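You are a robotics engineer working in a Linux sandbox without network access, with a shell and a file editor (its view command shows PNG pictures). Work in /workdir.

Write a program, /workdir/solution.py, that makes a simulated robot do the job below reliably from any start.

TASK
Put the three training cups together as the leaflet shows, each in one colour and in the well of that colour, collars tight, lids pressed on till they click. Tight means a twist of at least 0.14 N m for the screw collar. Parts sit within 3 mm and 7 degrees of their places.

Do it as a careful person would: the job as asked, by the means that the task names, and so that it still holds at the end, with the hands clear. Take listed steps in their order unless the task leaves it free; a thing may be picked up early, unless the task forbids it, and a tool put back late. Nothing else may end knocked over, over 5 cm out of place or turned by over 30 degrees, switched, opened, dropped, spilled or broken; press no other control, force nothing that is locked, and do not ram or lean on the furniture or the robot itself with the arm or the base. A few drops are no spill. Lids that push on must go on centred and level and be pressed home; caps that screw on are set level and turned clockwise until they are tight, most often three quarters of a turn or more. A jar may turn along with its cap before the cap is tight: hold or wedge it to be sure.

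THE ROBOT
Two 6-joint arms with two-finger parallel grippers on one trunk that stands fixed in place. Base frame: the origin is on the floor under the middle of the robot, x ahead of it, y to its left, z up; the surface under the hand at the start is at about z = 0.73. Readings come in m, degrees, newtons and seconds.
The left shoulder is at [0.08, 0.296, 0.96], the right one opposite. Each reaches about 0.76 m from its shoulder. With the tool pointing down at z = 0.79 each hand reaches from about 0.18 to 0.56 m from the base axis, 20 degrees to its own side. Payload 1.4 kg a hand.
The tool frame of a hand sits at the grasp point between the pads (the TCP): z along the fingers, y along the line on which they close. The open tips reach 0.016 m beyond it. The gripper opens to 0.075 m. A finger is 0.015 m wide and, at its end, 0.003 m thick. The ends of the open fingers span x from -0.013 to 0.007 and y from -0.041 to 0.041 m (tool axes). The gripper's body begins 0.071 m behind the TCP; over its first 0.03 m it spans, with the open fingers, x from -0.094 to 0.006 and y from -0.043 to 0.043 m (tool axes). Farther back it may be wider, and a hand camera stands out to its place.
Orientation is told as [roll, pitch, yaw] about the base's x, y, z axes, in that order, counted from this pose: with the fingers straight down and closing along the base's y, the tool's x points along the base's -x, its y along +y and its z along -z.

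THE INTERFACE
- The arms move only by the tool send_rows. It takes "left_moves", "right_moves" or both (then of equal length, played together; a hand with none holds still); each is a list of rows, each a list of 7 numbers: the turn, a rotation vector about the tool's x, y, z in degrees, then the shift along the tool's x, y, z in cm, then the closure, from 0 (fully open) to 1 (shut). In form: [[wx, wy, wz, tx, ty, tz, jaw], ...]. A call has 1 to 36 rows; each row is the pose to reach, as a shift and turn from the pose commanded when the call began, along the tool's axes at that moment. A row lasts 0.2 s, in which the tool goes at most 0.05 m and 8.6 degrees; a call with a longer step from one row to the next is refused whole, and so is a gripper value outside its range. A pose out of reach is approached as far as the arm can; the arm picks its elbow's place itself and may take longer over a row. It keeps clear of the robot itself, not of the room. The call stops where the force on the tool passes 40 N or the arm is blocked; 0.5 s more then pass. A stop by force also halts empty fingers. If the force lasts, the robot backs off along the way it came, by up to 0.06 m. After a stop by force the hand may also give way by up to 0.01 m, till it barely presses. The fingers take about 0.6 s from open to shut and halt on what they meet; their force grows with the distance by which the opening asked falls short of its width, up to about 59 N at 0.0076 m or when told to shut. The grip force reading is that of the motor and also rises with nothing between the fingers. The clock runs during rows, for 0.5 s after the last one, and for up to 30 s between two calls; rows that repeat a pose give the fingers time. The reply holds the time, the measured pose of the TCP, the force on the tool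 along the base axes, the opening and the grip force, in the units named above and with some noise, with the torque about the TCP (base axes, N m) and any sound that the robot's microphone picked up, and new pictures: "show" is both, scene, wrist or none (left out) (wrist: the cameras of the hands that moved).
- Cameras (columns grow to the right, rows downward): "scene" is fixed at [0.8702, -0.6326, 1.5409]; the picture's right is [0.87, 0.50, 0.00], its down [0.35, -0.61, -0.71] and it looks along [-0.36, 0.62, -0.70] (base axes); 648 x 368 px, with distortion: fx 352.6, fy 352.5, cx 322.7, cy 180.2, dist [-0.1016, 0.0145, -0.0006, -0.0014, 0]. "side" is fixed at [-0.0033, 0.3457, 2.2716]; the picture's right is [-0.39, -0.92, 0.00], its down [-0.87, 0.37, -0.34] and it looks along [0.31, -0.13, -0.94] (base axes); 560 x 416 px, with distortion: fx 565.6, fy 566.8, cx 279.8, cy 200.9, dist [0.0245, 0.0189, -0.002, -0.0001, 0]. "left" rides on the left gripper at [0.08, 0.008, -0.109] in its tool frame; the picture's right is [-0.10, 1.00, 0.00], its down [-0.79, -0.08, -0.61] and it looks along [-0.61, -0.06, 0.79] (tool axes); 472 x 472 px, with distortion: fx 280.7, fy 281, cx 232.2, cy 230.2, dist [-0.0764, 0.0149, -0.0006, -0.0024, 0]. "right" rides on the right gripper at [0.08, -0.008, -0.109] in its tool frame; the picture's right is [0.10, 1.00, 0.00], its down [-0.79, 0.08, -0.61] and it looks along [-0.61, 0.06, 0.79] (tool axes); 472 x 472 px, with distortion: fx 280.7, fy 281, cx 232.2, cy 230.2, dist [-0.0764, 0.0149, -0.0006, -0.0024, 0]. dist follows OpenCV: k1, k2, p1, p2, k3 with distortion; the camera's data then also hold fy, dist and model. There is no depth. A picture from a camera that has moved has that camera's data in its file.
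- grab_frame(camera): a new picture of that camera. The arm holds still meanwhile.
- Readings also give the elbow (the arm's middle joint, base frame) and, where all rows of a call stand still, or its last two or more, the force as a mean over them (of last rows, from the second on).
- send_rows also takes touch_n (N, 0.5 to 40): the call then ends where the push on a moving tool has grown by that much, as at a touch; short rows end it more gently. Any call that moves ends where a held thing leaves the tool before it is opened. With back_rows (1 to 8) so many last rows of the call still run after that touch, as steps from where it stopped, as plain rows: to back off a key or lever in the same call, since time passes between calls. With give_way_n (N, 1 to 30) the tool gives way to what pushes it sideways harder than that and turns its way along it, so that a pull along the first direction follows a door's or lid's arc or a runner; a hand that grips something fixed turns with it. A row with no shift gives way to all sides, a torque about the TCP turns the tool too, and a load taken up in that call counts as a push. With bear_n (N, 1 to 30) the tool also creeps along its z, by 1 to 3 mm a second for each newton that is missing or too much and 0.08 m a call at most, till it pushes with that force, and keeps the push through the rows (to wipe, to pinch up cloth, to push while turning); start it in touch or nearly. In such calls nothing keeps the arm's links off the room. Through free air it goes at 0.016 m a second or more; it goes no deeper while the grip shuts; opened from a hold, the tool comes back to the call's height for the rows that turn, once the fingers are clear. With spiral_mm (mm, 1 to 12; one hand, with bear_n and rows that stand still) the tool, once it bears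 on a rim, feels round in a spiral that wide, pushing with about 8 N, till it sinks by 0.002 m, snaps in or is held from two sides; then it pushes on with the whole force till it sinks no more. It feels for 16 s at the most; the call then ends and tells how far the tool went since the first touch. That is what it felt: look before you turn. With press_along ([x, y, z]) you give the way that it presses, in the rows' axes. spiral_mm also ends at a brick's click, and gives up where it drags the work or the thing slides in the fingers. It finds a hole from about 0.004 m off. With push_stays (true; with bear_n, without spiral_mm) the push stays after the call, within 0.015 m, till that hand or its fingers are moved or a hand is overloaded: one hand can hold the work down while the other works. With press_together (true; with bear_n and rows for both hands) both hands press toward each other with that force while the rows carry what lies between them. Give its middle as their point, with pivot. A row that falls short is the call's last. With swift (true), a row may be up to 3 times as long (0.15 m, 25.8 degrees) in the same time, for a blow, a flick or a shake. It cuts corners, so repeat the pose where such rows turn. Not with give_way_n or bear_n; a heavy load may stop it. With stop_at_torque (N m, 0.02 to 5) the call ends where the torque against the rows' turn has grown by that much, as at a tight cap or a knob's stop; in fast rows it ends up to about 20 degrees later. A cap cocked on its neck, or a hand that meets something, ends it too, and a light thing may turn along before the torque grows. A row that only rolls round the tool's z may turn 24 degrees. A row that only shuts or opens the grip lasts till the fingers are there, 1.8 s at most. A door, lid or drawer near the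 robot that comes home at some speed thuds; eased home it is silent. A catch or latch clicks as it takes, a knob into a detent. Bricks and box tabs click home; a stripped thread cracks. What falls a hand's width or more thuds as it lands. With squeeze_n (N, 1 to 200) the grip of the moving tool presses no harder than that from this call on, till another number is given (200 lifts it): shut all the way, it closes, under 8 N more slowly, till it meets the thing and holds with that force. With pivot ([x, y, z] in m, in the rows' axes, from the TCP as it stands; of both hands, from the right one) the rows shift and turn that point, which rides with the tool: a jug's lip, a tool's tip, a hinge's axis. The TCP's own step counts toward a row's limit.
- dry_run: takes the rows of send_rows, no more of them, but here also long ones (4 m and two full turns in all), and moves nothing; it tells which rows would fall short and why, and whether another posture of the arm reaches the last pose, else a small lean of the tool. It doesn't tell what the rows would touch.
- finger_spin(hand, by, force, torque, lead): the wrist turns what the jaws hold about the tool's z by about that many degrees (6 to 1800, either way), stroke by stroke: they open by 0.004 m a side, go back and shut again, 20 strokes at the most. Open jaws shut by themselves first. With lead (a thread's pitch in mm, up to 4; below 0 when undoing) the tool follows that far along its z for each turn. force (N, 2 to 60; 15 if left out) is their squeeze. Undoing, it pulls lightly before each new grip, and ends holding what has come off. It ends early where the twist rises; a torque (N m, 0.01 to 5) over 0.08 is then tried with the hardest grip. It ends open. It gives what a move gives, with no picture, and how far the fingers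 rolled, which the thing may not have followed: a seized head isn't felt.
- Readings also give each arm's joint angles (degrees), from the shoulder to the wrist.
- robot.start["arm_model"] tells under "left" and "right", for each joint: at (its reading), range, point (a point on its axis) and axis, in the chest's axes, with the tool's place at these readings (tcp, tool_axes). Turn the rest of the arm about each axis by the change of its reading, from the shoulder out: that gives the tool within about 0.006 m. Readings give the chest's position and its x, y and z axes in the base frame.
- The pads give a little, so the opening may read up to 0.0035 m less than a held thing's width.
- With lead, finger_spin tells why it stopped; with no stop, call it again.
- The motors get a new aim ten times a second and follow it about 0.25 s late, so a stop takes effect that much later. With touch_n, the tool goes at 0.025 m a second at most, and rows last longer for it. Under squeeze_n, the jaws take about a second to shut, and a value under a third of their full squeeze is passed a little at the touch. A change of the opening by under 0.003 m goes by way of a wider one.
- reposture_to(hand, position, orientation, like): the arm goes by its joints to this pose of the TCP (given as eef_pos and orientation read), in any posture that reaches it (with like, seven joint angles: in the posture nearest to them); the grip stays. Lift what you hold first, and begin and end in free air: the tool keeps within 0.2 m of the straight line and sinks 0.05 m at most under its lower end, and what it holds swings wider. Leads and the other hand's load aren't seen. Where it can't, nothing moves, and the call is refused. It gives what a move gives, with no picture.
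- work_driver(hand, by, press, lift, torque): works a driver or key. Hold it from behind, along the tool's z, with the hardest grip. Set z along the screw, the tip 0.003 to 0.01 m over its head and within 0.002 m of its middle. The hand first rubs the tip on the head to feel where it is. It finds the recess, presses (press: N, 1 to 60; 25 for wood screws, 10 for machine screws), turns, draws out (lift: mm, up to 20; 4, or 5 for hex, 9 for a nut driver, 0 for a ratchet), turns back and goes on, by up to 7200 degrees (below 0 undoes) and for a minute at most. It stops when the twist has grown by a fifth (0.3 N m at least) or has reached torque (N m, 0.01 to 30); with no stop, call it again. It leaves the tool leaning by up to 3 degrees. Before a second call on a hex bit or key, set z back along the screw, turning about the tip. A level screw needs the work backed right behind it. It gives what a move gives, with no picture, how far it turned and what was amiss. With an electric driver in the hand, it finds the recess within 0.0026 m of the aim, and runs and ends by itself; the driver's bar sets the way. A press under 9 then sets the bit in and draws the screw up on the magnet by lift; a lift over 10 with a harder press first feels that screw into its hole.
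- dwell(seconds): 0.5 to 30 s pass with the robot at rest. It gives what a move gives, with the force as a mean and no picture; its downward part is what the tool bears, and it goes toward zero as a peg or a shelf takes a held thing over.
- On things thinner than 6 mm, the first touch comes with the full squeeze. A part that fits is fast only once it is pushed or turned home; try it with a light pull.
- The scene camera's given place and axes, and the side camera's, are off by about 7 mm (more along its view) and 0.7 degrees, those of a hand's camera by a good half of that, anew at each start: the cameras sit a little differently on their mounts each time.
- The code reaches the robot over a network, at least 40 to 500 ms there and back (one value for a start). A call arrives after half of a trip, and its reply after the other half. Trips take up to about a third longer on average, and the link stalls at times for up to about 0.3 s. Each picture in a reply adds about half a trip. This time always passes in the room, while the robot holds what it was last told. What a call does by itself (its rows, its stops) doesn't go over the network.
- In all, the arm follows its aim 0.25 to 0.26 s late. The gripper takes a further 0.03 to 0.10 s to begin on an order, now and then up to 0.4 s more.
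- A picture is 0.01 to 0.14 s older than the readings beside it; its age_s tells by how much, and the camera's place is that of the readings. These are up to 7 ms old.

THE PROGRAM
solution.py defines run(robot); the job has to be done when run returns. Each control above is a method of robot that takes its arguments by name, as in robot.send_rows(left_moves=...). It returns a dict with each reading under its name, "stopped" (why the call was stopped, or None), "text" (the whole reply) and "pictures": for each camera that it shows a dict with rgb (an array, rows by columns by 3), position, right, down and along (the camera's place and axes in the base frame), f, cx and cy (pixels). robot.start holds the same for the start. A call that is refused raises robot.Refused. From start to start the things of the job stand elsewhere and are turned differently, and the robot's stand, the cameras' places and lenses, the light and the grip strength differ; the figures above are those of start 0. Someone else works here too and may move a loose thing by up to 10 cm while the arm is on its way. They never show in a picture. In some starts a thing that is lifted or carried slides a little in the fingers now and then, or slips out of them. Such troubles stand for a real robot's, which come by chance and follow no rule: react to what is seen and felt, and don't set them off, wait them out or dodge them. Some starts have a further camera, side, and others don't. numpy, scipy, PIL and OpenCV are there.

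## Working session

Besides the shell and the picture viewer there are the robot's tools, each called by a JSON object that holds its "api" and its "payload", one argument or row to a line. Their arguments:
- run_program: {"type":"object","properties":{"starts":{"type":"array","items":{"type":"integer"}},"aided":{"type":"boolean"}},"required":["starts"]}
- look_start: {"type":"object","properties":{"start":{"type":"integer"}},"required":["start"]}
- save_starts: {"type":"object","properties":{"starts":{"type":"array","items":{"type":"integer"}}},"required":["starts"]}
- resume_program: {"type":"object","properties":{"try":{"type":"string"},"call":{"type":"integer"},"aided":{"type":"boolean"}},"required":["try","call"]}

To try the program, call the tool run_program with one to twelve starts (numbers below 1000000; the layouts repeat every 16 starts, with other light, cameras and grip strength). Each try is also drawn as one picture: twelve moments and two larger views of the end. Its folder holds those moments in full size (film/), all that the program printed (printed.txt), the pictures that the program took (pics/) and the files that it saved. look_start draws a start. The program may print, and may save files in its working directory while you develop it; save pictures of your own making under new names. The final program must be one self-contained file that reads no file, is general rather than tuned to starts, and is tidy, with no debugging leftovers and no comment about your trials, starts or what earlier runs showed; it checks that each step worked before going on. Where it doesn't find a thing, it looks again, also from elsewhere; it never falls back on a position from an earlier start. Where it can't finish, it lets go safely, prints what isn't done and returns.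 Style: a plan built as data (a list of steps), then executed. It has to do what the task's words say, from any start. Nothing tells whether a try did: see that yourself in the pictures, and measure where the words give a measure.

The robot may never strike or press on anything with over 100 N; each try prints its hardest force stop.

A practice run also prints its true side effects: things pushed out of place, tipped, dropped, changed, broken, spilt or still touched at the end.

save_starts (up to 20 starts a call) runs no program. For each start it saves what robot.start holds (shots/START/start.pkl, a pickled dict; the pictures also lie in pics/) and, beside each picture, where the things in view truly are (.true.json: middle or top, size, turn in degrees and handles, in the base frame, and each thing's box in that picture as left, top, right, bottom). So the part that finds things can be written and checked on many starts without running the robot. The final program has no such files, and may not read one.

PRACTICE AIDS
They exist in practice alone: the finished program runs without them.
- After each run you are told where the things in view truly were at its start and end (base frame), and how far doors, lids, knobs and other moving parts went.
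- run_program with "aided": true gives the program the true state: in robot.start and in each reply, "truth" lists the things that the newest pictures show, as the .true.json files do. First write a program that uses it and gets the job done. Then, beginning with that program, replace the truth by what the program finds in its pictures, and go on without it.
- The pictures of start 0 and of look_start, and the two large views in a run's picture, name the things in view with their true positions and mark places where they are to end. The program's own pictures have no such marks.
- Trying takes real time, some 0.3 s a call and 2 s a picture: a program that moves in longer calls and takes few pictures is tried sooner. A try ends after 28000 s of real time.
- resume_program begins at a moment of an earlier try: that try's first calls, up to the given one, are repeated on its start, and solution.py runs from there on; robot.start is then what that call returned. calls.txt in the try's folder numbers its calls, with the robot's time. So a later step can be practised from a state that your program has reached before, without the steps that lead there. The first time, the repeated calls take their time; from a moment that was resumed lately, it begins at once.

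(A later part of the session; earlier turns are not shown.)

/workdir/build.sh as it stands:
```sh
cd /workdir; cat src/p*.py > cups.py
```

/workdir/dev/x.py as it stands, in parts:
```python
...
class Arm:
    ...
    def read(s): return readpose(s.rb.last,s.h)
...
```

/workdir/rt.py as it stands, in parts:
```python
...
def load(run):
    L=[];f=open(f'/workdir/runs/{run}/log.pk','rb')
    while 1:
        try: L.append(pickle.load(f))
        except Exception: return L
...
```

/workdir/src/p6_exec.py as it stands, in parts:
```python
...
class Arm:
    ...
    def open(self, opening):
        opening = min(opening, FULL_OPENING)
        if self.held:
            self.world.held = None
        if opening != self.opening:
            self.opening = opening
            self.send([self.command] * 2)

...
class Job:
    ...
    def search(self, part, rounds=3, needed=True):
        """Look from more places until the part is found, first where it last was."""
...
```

```bash
cd /workdir && sed -n 2230,2429p solution.py; ls dev src lab
```

```text
                        self.recover()

    def fit(self, kind, colour):
        """Get a part to its seat, and before it any part below that has come out of its own."""
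        for _ in range(8):
            for lower in ASSEMBLY[:ASSEMBLY.index(kind)]:
                if not self.chosen[lower, colour].fitted:
                    self.fit(lower, colour)
            if kind == "spout":
                self.choose_spout(colour)
            part, seat = self.chosen[kind, colour], self.seat(kind, colour)
            self.search(part)
            may_be_fast = kind == "lid" and np.linalg.norm((part.pose - seat)[:3, 3]) < 0.015
            if may_be_fast and not self.is_on(part, colour):
                self.study(part)
            if self.is_on(part, colour):
                return self.note_fitted(part, colour)
            self.advance(part, colour)
        raise Trouble(f"the {part} does not come to sit")

    def reach_round(self, part, colour, height, stroke):
        """Bring the open fingers round a part on its cup; gives the arm and its poses along a clockwise stroke."""
        def seat():
            return shift(*part.pose[:2, 3], self.chosen["cup", colour].pose[2, 3] + height)

        side, pitch, first, last = Planner(self.world, part).stroke(seat(), stroke)

        def hand(share):
            return pinch_pose(seat(), first + share * (last - first), pitch, 9 * MM)

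        arm = self.arm(side)
        arm.make_ready(FULL_OPENING)
        arm.travel(hand(0) @ shift(z=-STANDOFF))
        arm.look()
        if not (part.seen and self.sits(part, colour)):
            raise Trouble(f"the {part} no longer sits on its cup")
        arm.creep(hand(0) @ shift(z=-STANDOFF), hand(0))
        return arm, hand, first - last

    def twist(self, arm, hand, start, end, force, **options):
        """Grip, press down with the force, turn from one share of the stroke to another and let go."""
        shares = np.linspace(start, end, 41)
        arm.settle(hand(start))
        arm.close(FULL_SQUEEZE, PINCHES["collar"][0].width * MM)
        path = [pressing(arm.side, arm.command_for(hand(share)), force) for share in shares]
        arm.move(paced([arm.command, path[0]], 0.015, 7 * DEG))
        stop = arm.send(paced(path, 0.03, 7 * DEG), **options)
        if not stop:
            arm.move(paced([arm.command, arm.command_for(hand(end))], 0.015, 7 * DEG))
        arm.open(FULL_OPENING)
        return stop

    def swing(self, arm, hand, share, colour):
        """Turn the open fingers round the collar to a share of the stroke, and look."""
        arm.regain()
        shares = np.linspace(0, 1, 41)
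        now = min(shares, key=lambda share: np.linalg.norm(arm.error(hand(share))[3:]))
        path = [arm.command_for(hand(between)) for between in np.linspace(now, share, 21)]
        arm.move(paced([arm.command, *path], 0.03, 7.5 * DEG))
        arm.creep(hand(share))
        self.disturb(colour)
        self.world.jostle([self.chosen["collar", colour]], spread(0.2 * MM, MM, 0, 0))
        self.world.find_heading(self.chosen["ring", colour], arm.view())

    def lack(self, part, colour):
        """How far the part is above where it ends when screwed or pressed home."""
        return part.pose[2, 3] - self.chosen["cup", colour].pose[2, 3] - HOME_HEIGHTS[part.kind]

    def screw(self, colour):
        """Turn the collar until it is down and so tight that the cup, pressed into its well, turns along."""
        collar, ring = self.chosen["collar", colour], self.chosen["ring", colour]
        arm, hand, stroke = self.reach_round(collar, colour, COLLAR_GRIP, 120)
        force, felt = LIGHT_PRESS, False
        for count in range(math.ceil(1500 * DEG / stroke)):
            if count * stroke > 470 * DEG:
                force = FIRM_PRESS
            share = min(40 * DEG / stroke, 1) if felt else 1
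            before = heading_of(ring.pose)
            stop = self.twist(arm, hand, 0, share, force, stop_at_torque=3 * TIGHT_TORQUE if felt else TIGHT_TORQUE)
            self.swing(arm, hand, 0, colour)
            along = 12 * DEG < (before - heading_of(ring.pose)) % math.pi < share * stroke + 20 * DEG
            resisted = force == FIRM_PRESS and (along or "torque" in str(stop))
            if felt and resisted and self.lack(collar, colour) < 2 * MM:
                break
            felt = resisted
            if along or stop:
                force = FIRM_PRESS
        else:
            raise Trouble(f"the {collar} does not come tight")
        self.square_up(arm, hand, stroke, colour)

    def square_up(self, arm, hand, stroke, colour):
        """Turn the whole cup by its collar until the handles lie across the holder, and leave it."""
        side_view = max(np.linspace(0, 1, 13), key=lambda share: abs(math.sin(heading_of(hand(share)))))
        for _ in range(6):
            self.swing(arm, hand, side_view, colour)
            if abs(self.skew(colour)) < 3 * DEG:
                break
            share = np.clip(self.skew(colour) / stroke, -1, 1)
            start = np.clip(side_view, max(-share, 0), min(1 - share, 1))
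            if start != side_view:
                self.swing(arm, hand, start, colour)
            self.twist(arm, hand, start, start + share, 0)
        arm.back_off()

    def press(self, colour):
        """Press the lid down until it clicks."""
        lid = self.chosen["lid", colour]
        arm, hand, _ = self.reach_round(lid, colour, LID_GRIP, 0)
        arm.settle(hand(0))
        arm.close(40, PINCHES["lid"][0].width * MM)
        rest, clicked = arm.command, False
        for force in (15, 22, 27, 32):
            if not clicked:
                arm.send(paced([arm.command, pressing(arm.side, rest, force)], 8 * MM, 4 * DEG))
                clicked = clicks(arm.reply)
        lid.clicked |= clicked
        arm.move(paced([arm.command, arm.reading], 0.015, 7 * DEG))
        self.let_go(arm)
        self.world.attach(lid, self.base("lid", colour), lid.pose, spread(MM, 5 * MM, 2 * DEG, DEG))
        arm.look()
        if not lid.clicked and self.lack(lid, colour) > 2 * MM:
            raise Trouble(f"the {lid} did not click")

    def check(self, colour):
        """Look the finished cup over, and set its handles straight if they were brushed."""
        ring, collar, lid = (self.chosen[kind, colour] for kind in ("ring", "collar", "lid"))
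        self.world.jostle([ring], spread(0, 0, 0, 5 * DEG))
        self.look_at(collar.middle, 0.24, 25 * DEG)
        if abs(self.skew(colour)) > 4 * DEG:
            self.square_up(*self.reach_round(lid, colour, COLLAR_GRIP, 120), colour)
        if abs(self.skew(colour)) > 6 * DEG or not self.sits(lid, colour):
            raise Trouble(f"the {COLOUR_NAMES[colour]} cup is not as it should be")

    # ------------------------------------------------------------ going through the plan

    def recover(self):
        """Get the hands empty and clear of whatever they were at."""
        for arm in self.arms.values():
                if arm.held:
                    arm.rise(clear_height(arm.held))
                    self.put_aside(arm)
                elif not arm.parked:
                    arm.open(max(arm.opening, arm.width + LET_GO))
                    arm.back_off()

    def attempt(self, step):
        """Do a step, trying anew after a trouble; tells whether it got done."""
        for _ in range(min(TRIES_IN_A_ROW, TRIES_IN_ALL - self.tries[step])):
            self.tries[step] += 1
            try:
                self.empty_hands()
                step.action(self, *step.arguments)
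                return True
            except Exception as trouble:
                print(f"{step.text}: {trouble}")
                self.recover()
        return False

    def work_through(self, steps):
        """Do the steps in order, but none on a cup that is held up; gives those that are left."""
        left = []
        for step in steps:
            held_up = step.colour is not None and step.colour in [other.colour for other in left]
            if held_up or not self.attempt(step):
                left.append(step)
        return left

    def withdraw(self):
        for arm in self.arms.values():
            arm.park()


Step = namedtuple("Step", "text action arguments colour")


def for_each_cup(*stages):
    return [Step(text.format(COLOUR_NAMES[colour]), action, (*arguments, colour), colour)
            for colour in CUP_COLOURS for text, action, *arguments in stages]


PLAN = [
    [Step("look over the table", Job.survey, (), None), Step("make room round the holder", Job.make_room, (), None)],
    for_each_cup(("stand the {} cup in its well", Job.fit, "cup")),
    for_each_cup(("put the ring on the {} cup", Job.fit, "ring")),
    for_each_cup(("put a spout on the {} cup", Job.fit, "spout")),
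    for_each_cup(("set the collar on the {} cup", Job.fit, "collar"), ("screw the {} collar tight", Job.screw)),
    for_each_cup(("set the lid on the {} cup", Job.fit, "lid"), ("press the {} lid till it clicks", Job.press)),
    for_each_cup(("check the {} cup", Job.check)),
    [Step("take the hands away", Job.withdraw, (), None)],
]


def run(robot):
    job, undone = Job(robot), []
    for stage in PLAN:
        undone = job.work_through(undone + stage)
    for step in undone:
        print("Not done:", step.text)
dev:
__pycache__
drag.py
e22.py
geo.py
ins.py
k.py
vis0.py
wrap.py
x.py
y.py

lab:
004_start0.pkl
004_start10.pkl
004_start13.pkl
004_start3.pkl
018_start17.pkl
018_start20.pkl
018_start21.pkl
018_start23.pkl
018_start24.pkl
018_start25.pkl
018_start26.pkl
018_start28.pkl
018_start29.pkl
018_start30.pkl
src_v1
w17.pk
w20.pk
w21.pk
w23.pk
w24.pk
w25.pk
w26.pk
w28.pk
w29.pk
w30.pk

src:
p1_geo.py
p2_shapes.py
p3_vision.py
p4_world.py
p5_plan.py
p6_exec.py
```

```bash
cd /workdir && ex(){ awk '/def reach_round/,/def press\(self/' $1; grep -n "LIGHT_PRESS *[,=]\|^TIGHT_TORQUE\|^FULL_SQUEEZE\|FULL_SQUEEZE *=" $1 | cut -d: -f2-; awk '/^def pressing/,/^def within_reach/' $1 | head -5; }; for v in 024 026 030; do echo "== $v vs final"; diff <(ex cups_$v.py) <(ex solution.py); done; ls runs/026_start32 runs/030_start49 runs/035_start76; ls runs/026_start32/pics | head -8; grep -ln "total" s*.py t*.py e*.py 2>/dev/null
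```

```text
== 024 vs final
12c12
<         arm.open(FULL_OPENING)
---
>         arm.make_ready(FULL_OPENING)
38c38,39
<         arm.move(paced([arm.command, *(arm.command_for(hand(s)) for s in np.linspace(now, share, 21))], 0.03, 7.5 * DEG))
---
>         path = [arm.command_for(hand(between)) for between in np.linspace(now, share, 21)]
>         arm.move(paced([arm.command, *path], 0.03, 7.5 * DEG))
50c51
<         world, collar, ring = self.world, self.chosen["collar", colour], self.chosen["ring", colour]
---
>         collar, ring = self.chosen["collar", colour], self.chosen["ring", colour]
60,61c61,63
<             along = abs(wrapped(heading_of(ring.pose) - before, math.pi)) > 12 * DEG
<             if felt and (along or stop) and self.lack(collar, colour) < 2 * MM:
---
>             along = 12 * DEG < (before - heading_of(ring.pose)) % math.pi < share * stroke + 20 * DEG
>             resisted = force == FIRM_PRESS and (along or "torque" in str(stop))
>             if felt and resisted and self.lack(collar, colour) < 2 * MM:
63c65
<             felt = force == FIRM_PRESS and "torque" in str(stop)
---
>             felt = resisted
71a74
>         side_view = max(np.linspace(0, 1, 13), key=lambda share: abs(math.sin(heading_of(hand(share)))))
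73,74c76,77
<             skew = self.skew(colour)
<             if abs(skew) < 3 * DEG:
---
>             self.swing(arm, hand, side_view, colour)
>             if abs(self.skew(colour)) < 3 * DEG:
76,80c79,83
<             share = min(abs(skew) / stroke, 1)
<             if skew < 0:
<                 self.swing(arm, hand, share, colour)
<             self.twist(arm, hand, *((share, 0) if skew < 0 else (0, share)), 0)
<             self.swing(arm, hand, 0, colour)
---
>             share = np.clip(self.skew(colour) / stroke, -1, 1)
>             start = np.clip(side_view, max(-share, 0), min(1 - share, 1))
>             if start != side_view:
>                 self.swing(arm, hand, start, colour)
>             self.twist(arm, hand, start, start + share, 0)
84c87
< LIGHT_PRESS, FIRM_PRESS = 11, 28
---
> DRAG_PRESS, LIGHT_PRESS, FIRM_PRESS = 2, 11, 28
86c89
< TIGHT_TORQUE = 0.2
---
> TIGHT_TORQUE = 0.16
== 026 vs final
12c12
<         arm.open(FULL_OPENING)
---
>         arm.make_ready(FULL_OPENING)
87c87
< LIGHT_PRESS, FIRM_PRESS = 11, 28
---
> DRAG_PRESS, LIGHT_PRESS, FIRM_PRESS = 2, 11, 28
== 030 vs final
runs/026_start32:
calls.txt
film.png
log.pk
out.txt
printed.txt
solution.py
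w

runs/030_start49:
calls.txt
film.png
log.pk
out.txt
printed.txt
solution.py
w

runs/035_start76:
calls.txt
film.png
log.pk
out.txt
printed.txt
solution.py
w
s17.py
s9.py
solution.pyls: cannot access 'runs/026_start32/pics': No such file or directory
```

```bash
cd /workdir && cat dev/wrap.py; cat sol.sh; cat tt.py
```

```text
"""dev wrapper: traces cups.py, saves snapshots for resume"""
import sys,os,time,pickle,re,traceback,builtins,json
os.environ['OMP_NUM_THREADS']=os.environ['OPENBLAS_NUM_THREADS']='1'
sys.path.insert(0,'/workdir')
import numpy as np,cv2
cv2.setNumThreads(1)
import cups as C
from cups import *
KIND={'training cup':'cup','handle ring':'ring','drinking spout':'spout','screw collar':'collar','cup lid':'lid','cup holder':'holder'}
MID={'cup':.049,'ring':-.0245,'spout':.019,'collar':.0125,'lid':.0175,'holder':.0135}
def mid(p): return p.pose[:3,3]+p.pose[:3,2]*MID[p.kind]
def f1(a,k=1000): return '['+' '.join('%.1f'%(v*k) for v in a)+']'
CAP=1150
class Cap(BaseException): pass
class Rob:
    def __init__(s,r,n=0): s.r=r;s.start=r.start;s.Refused=r.Refused;s.n=n;s.last=r.start;s.log=open('log.pk','wb')
    def send_rows(s,**k):
        if s.n>CAP: raise Cap()
        r=s.r.send_rows(**k);s.n+=1;s.last=r
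        q={a:b for a,b in r.items() if a!='pictures'};q['pictures']={c:{a:b for a,b in p.items() if a!='rgb'} for c,p in r.get('pictures',{}).items()}
        pickle.dump((s.n,k,q),s.log);s.log.flush()
        ex=[l for l in r['text'].split('\n') if not re.match(r'(left_|right_|chest|time_s|taken|stops so far|truth|head pan|(left|right) joints allow)',l)]
        if ex: say('   !!',*ex)
        return r
    def reposture_to(s,**k):
        try: r=s.r.reposture_to(**k)
        except s.Refused as e: s.n+=1;say('   !! regain refused',e);raise
        s.n+=1;s.last=dict(r,truth=s.last.get('truth',[]));say('    regain',r['stopped']);return r
F=None;R=None;T0=time.time()
def say(*a): builtins.print(R.n,'%.0fs'%R.last['time_s'],*a,file=F,flush=True)
def truth_of(p):
    c=[t for t in R.last.get('truth',[]) if KIND.get(t['name'])==p.kind]
    if not c or p.pose is None: return None
    t=min(c,key=lambda t:np.linalg.norm(mid(p)-t['centre']))
    return t if np.linalg.norm(mid(p)-t['centre'])<.03 else None
def show(p):
    if p.pose is None: return f'{p} LOST'
    t=truth_of(p)
    return f"{p} {f1(p.pose[:3,3])} t{tilt_of(p.pose)/DEG:.1f} h{heading_of(p.pose)/DEG:.0f} "+('q%.2f/%d'%(p.seen.quality,p.seen.count) if p.seen else 'UNSEEN')+(f" err{f1(mid(p)-t['centre'])} T{t['tilt']} Y{t['yaw']}" if t else '')
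FOCUS=[];EXTRA=[]
def patch(cls,name,pre=None,post=None):
    f=getattr(cls,name)
    def g(*a,**k):
        if pre: pre(*a,**k)
        r=f(*a,**k)
        if post: post(r,*a,**k)
        return r
    setattr(cls,name,g)
def desc(side,M):
    q,d=joints(side,M);return f'{side[0]} {f1(M[:3,3])} q{np.round(q[3:]/DEG).astype(int)} d{d:.3f} lean{math.acos(-M[2,2])/DEG:.0f}'
def focus(job):
    out=[]
    for k in EXTRA or FOCUS:
        p=k if isinstance(k,Part) else job.world.holder if k[0]=='holder' else job.chosen.get(k)
        if p: out.append(p)
    return out
def install(job):
    w=job.world;old={}
    def obs_pre(s,v):
        old.clear();old.update({p:p.pose is not None and p.middle for p in s.parts})
        if SAVE: pickle.dump(s,open('w/%04d_%s.pk'%(R.n,v.side),'wb'))
    def obs_post(r,s,v):
        ch=[('+' if old[p] is False else '-' if p.pose is None else '~')+str(p) for p in s.parts if (old[p] is False)!=(p.pose is None) or p.pose is not None and p is not s.held and np.linalg.norm(p.middle-old[p])>.012]
        say('  look',v.side[0],*ch,'|',' | '.join(show(p) for p in focus(job)),*(['grip',f1(offset(s.grip,s.hold.grip)[:3]),f1(offset(s.grip,s.hold.grip)[3:],1/DEG),'w%.1f'%(v.opening*1000)] if s.held else []))
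    patch(World,'observe',obs_pre,obs_post)
    for nm in ('transfer','slanted'): patch(Planner,nm,None,lambda r,s,p,*a,nm=nm,**k:say(' NOPLAN',show(p)) if r is None else say(' plan',nm[0],show(p),desc(r.side,p.pose@r.grasp.pose),'b%.0f w%.0f c%.1f'%(math.acos(-r.grasp.pose[2,2])/DEG,r.grasp.width*1000,r.cost),'->',r.rest is not None and f1(r.rest[:3,3])))
    patch(Planner,'placing',None,lambda r,s,*a:say(' placing',None if r is None else desc(w.hold.side,r@inverse(w.grip))))
    patch(Planner,'stroke',None,lambda r,s,*a:say(' stroke',r[0],f1(r[1:],1/DEG)))
    patch(Arm,'creep',None,lambda r,s,*p,**k:say('    creep',*k,f1(s.error(p[-1])[:3]),f1(s.error(p[-1])[3:],1/DEG),'F',s.reply[s.side+'_contact_force']))
    patch(Arm,'travel',None,lambda r,s,p:say('    travel',desc(s.side,p),f1(s.error(p)[:3])))
    patch(Arm,'close',None,lambda r,s,*a:say('    closed %.1f'%(s.width*1000)))
    patch(Job,'twist',None,lambda r,s,arm,h,a,b,f,**k:say('   twist %.2f %.2f F%d'%(a,b,f),k,bool(r)))
    patch(Job,'recover',lambda s:say('PRINT recover',repr(sys.exc_info()[1])[:0] if 0 else '',sys.exc_info()[1]) if EXTRA else 0)
    patch(Job,'let_go',lambda s,arm:say('    let go'))
    patch(Job,'advance',lambda s,p,c=None:(EXTRA.clear(),c is None and (EXTRA.append(p),say('PRINT moving away',p))));patch(Job,'put_aside',lambda s,*a:say('PRINT put aside',s.world.held))
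SAVE=True
def main(robot,resume=None,stop=None,only=None,after=None,cap=1150):
    global F,R,FOCUS,CAP
    CAP=cap
    F=open('out.txt','w');R=Rob(robot);os.makedirs('w',exist_ok=True)
    C.print=lambda *a:(say('PRINT',*a),sys.exc_info()[0] not in (None,Trouble) and traceback.print_exc(file=F))
    job=Job(R);first=0
    if resume:
        first,R.n,w,arms,ch=pickle.load(open(resume,'rb'));job.world=w;job.chosen=ch
        for s,d in arms.items(): job.arms[s].__dict__.update(d,world=w,reply=robot.start)
    install(job);att=Job.attempt;steps=[s for st in C.PLAN for s in st]
    def attempt(j,step):
        i=steps.index(step) if step in steps else 99
        if i<first or stop and i>=stop or only and i not in only: return True
        pickle.dump((i,R.n,j.world,{s:{k:v for k,v in a.__dict__.items() if k not in('robot','world','reply')} for s,a in j.arms.items()},j.chosen),open('w/step%02d_%d.pk'%(i,R.n),'wb'))
        a=step.arguments;c=step.colour;EXTRA.clear()
        FOCUS[:]=[] if c is None else [(a[0],c),(SEATS[a[0]].base,c)] if len(a)==2 else [('collar',c),('ring',c),('cup',c)] if 'screw' in step.text else [('lid',c),('collar',c)]+[('ring',c)]*('check' in step.text)
        say('=====',i,step.text,'real %.0f cpu %.0f'%(time.time()-T0,time.process_time()));r=att(j,step)
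        if i==0:
            for p in j.world.parts: say('   ',show(p))
        return r
    Job.attempt=attempt;C.Job=type('J',(),{'__new__':lambda *a:job})
    try:
        C.run(R)
        if after: after(job)
    except (Exception,Cap): traceback.print_exc(file=F)
    say('END real %.0f cpu %.0f'%(time.time()-T0,time.process_time()))
    for p in job.world.parts: say('   ',show(p))
# usage: sol.sh "args of main"
cd /workdir; sh build.sh; cat > solution.py <<EOF
import sys
sys.path.insert(0,'/workdir/dev')
import wrap
def run(robot): wrap.main(robot,$1)
EOF
python3 -c "import cups"
import sys,numpy as np
from rt import load
# tt.py run name from to [x y radius]: truth track
run,name,a,b=sys.argv[1:5];last={}
for n,k,r in load(run):
    if int(a)<=n<=int(b) and r.get('pictures'):
        ts=[t for t in r.get('truth',[]) if name in t['name'] and (len(sys.argv)<6 or np.hypot(t['centre'][0]-float(sys.argv[5]),t['centre'][1]-float(sys.argv[6]))<float(sys.argv[7]))]
        s=' | '.join('%s T%s Y%s'%(np.round(t['centre'],3),t['tilt'],t['yaw']) for t in ts)
        if s!=last: print(n,s)
        last=s
```

```bash
cd /workdir && cat s9.py; echo -----; cat s17.py; echo ----; cat rt.py; for r in 030_start49 031_start64 034_start67 035_start76; do python3 - <<EOF
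from rt import load
L=list(load('$r'));print('$r',len(L),sum('truth' in r and bool(r['truth']) for n,k,r in L))
EOF
done
```

```text
from s1 import *
def survey(s):
    f=f'lab/w{s}.pk'
    import os
    if os.path.exists(f): return pickle.load(open(f,'rb'))
    L=load('018_start'+s);w=World()
    R=[(i,r,h) for i,(n,k,r) in enumerate(L[:16]) for h in SIDES if h in r.get('pictures',{})]
    for h in SIDES: w.mounts[h],q=find_mount(View(L[0][2],h))
    for i,r,h in R[2:]+R[:2]: w.observe(View(r,h))
    pickle.dump(w,open(f,'wb'));return w
SEAT={'cup':0,'ring':.080,'spout':.092,'collar':.091,'lid':.1095}
def desc(side,M):
    q,d=joints(side,M);return f'{side[0]} q{np.round(q[3:]/DEG).astype(int)} d{d:.3f} lean{math.acos(-M[2,2])/DEG:.0f}'
def beta(g): return round(math.atan2(-g[2,0],-g[2,2])/DEG)
if __name__=='__main__':
  t0=time.time();print({k:len(grasps(k).cost) for k in ASSEMBLY},len(hand_points(.07)),time.time()-t0)
  for s in sys.argv[1].split(','):
    w=survey(s);print('==',s);T0=time.time()
    for p in w.parts[1:]:
        if p.pose is None: continue
        c=(p.index-1)%3;seat=w.well(c)@shift(z=SEAT[p.kind])
        goals=[(seat@spin(a*DEG),0 if abs(a-90)<20 else 4) for a in range(0,180,15)] if p.kind=='ring' else [(seat,0)]
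        for n in range(4):
            t0=time.time()
            try: side,g,place,cost=Planner(w,p).transfer(p,goals,SEATS[p.kind].clear+.01)
            except Trouble as e: print('  FAIL',e,np.round(p.pose[:3,3],3),round(tilt_of(p.pose)/DEG));break
            done=place is None
            if cost>4 or n: print('  ',p,np.round(p.pose[:3,3],3),'t%.0f'%(tilt_of(p.pose)/DEG),desc(side,p.pose@g.pose),'b%.0f'%(math.acos(-g.pose[2,2])/DEG),'w%.0f'%(g.width*1000),'c%.1f'%cost,'goal' if done else np.round(place[:3,3],2),'%.1fs'%(time.time()-t0))
            if not done: p.pose=place if p.kind in('ring','cup') else shift(*place[:2,3],w.ground(place[:3,3]))
            if done: p.pose=seat@spin(math.pi/2);break
    t0=time.time()
    for c in range(3):
        co=w.parts[10+c];o=Planner(w,co,*w.parts[13:]).stroke(w.well(c)@shift(z=.0995),120);print('  stroke',o[0],np.round(np.array(o[1:])/DEG),end='')
    print(' %.1fs total %.0fs'%(time.time()-t0,time.time()-T0))
-----
import sys,re,glob,numpy as np
from rt import load
from cups import *
# total turn of collar against cup, by stroke
for run in sorted(glob.glob('runs/%s_*'%sys.argv[1])):
    run=run[5:];txt=open(f'runs/{run}/out.txt').read()
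    out=[]
    for blk in re.split(r'=====',txt):
        if 'screw the' not in blk.split('\n')[0]: continue
        rel=[]
        for l in blk.split('\n'):
            m=re.search(r'collar .*?Y(\S+) \|.*\| \w+ cup .*Y(\S+)',l)
            if 'look' in l and m and l.count(' Y')==3: rel.append(float(m[1])-float(m[2]))
        d=-(np.diff(rel)+200)%360;d=(-np.diff(rel)+100)%360-100
        c=np.cumsum(d);out.append((int(rel[0]),[int(x) for x in c if x>735][:5]))
    print(run,out)
----
import sys,pickle,numpy as np
def load(run):
    L=[];f=open(f'/workdir/runs/{run}/log.pk','rb')
    while 1:
        try: L.append(pickle.load(f))
        except Exception: return L
for run in sys.argv[1:] if __name__=="__main__" else []:
    print('##',run);last={}
    for n,k,r in load(run):
        for i,t in enumerate([t for t in r.get('truth',[]) if t['name']=='handle ring']):
            c=np.array(t['centre'])
            key=min(last,key=lambda q:np.linalg.norm(last[q][0]-c),default=None)
            if key is None or np.linalg.norm(last[key][0]-c)>.06: key=len(last);last[key]=(c,t['tilt'],n,r['time_s'],t['yaw']);continue
            c0,t0,n0,s0,y0=last[key]
            if c0[2]<.78 and t0<30 and abs(t['tilt']-t0)>=1 and c[2]<.775: print(key,n0,s0,c0,t0,y0,'->',n,r['time_s'],c,t['tilt'],t['yaw'],'L',r['left_eef_pos'],'R',r['right_eef_pos'])
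            last[key]=(c,t['tilt'],n,r['time_s'],t['yaw'])
030_start49 684 684
034_start67 687 687
035_start76 792 792Traceback (most recent call last):
  File "<stdin>", line 2, in <module>
  File "/workdir/rt.py", line 3, in load
    L=[];f=open(f'/workdir/runs/{run}/log.pk','rb')
           ~~~~^^^^^^^^^^^^^^^^^^^^^^^^^^^^^^^^^^^^
FileNotFoundError: [Errno 2] No such file or directory: '/workdir/runs/031_start64/log.pk'
```

```bash
cd /workdir && cat > s49.py <<'EOF'
import sys,re,glob,numpy as np
allv=[]
for pre in ('026','030','034','035'):
  for run in sorted(glob.glob('runs/%s_*'%pre)):
    txt=open(f'{run}/out.txt').read();out=[]
    for blk in re.split(r'=====',txt):
        if 'screw the' not in blk.split('\n')[0]: continue
        rel=[]
        for l in blk.split('\n'):
            m=re.search(r'collar .*?Y(\S+) \|.*\| \w+ cup .*Y(\S+)',l)
            if 'look' in l and m and l.count(' Y')==3: rel.append(float(m[1])-float(m[2]))
        if len(rel)<3: out.append('-');continue
        c=np.cumsum((-np.diff(rel)+100)%360-100);bad='PRINT' in blk
        out.append('%.0f(max %.0f)%s'%(c[-1],c.max(),'!'*bad));allv.append(c[-1])
    print(run[5:],*out)
a=np.array(allv);print(len(a),np.sort(a)[:12],np.median(a))
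EOF
python3 s49.py
```

```text
026_start32 766(max 766) 765(max 766) 765(max 765)
026_start35 765(max 765)
026_start36 765(max 765) 764(max 765) 765(max 765)
026_start38 765(max 765) 765(max 765) 766(max 766)
026_start39 766(max 766) 766(max 766) 765(max 765)
026_start40 766(max 766) 765(max 765) 765(max 765)
026_start41 765(max 766) 765(max 765) 765(max 765)
026_start42 765(max 765) 765(max 765)
026_start44 765(max 765) 764(max 765) 766(max 766)
026_start45 764(max 765) 765(max 765) 766(max 766)
026_start46 764(max 765) 766(max 766) 765(max 765)
026_start47 765(max 765) 765(max 765)
030_start49 764(max 764) 764(max 765) 765(max 765)
030_start50 765(max 765) 766(max 766) 765(max 765)
030_start51 766(max 766) 766(max 766) 765(max 765)
030_start52 765(max 766) 765(max 765) 766(max 766)
030_start53 765(max 765) 766(max 766) 765(max 765)
030_start54 765(max 766) 765(max 765) 764(max 764)
030_start55 766(max 766) 766(max 767) 765(max 766)
030_start56 765(max 765) 765(max 766) 765(max 766)
030_start58 766(max 766) 765(max 765) 765(max 765)
030_start59 765(max 766) 765(max 765) 765(max 766)
030_start62 765(max 765) 767(max 767) 766(max 767)
030_start63 764(max 765) 765(max 765) 765(max 766)
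034_start67 765(max 765) 766(max 766) 767(max 767)
034_start68 765(max 765) 764(max 764) 766(max 766)
034_start69 766(max 766) 765(max 765) 765(max 765)
034_start70 765(max 766) 765(max 765) 765(max 766)
034_start71 764(max 765) 766(max 766) 765(max 765)
034_start72 765(max 765) 765(max 765) 765(max 766)
035_start76 765(max 765) 765(max 765) 765(max 765)
035_start77 766(max 766) 765(max 765) 765(max 765)
035_start78 766(max 766) 766(max 766) 765(max 765)
035_start79 766(max 766) 766(max 766) 766(max 766)
035_start80 765(max 765) 765(max 765) 766(max 766)
035_start81 766(max 766) 765(max 766) 765(max 765)
035_start82 764(max 765) 765(max 765) 765(max 765)
035_start83 765(max 765) 765(max 765)
035_start84 765(max 766) 766(max 766) 766(max 766)
035_start85 765(max 765) 765(max 765) 765(max 765)
035_start86 765(max 765) 765(max 765) 765(max 766)
035_start87 766(max 766) 765(max 766) 765(max 765)
121 [764. 764. 764. 764. 764. 764. 764. 764. 764. 764. 764. 765.] 765.0
```

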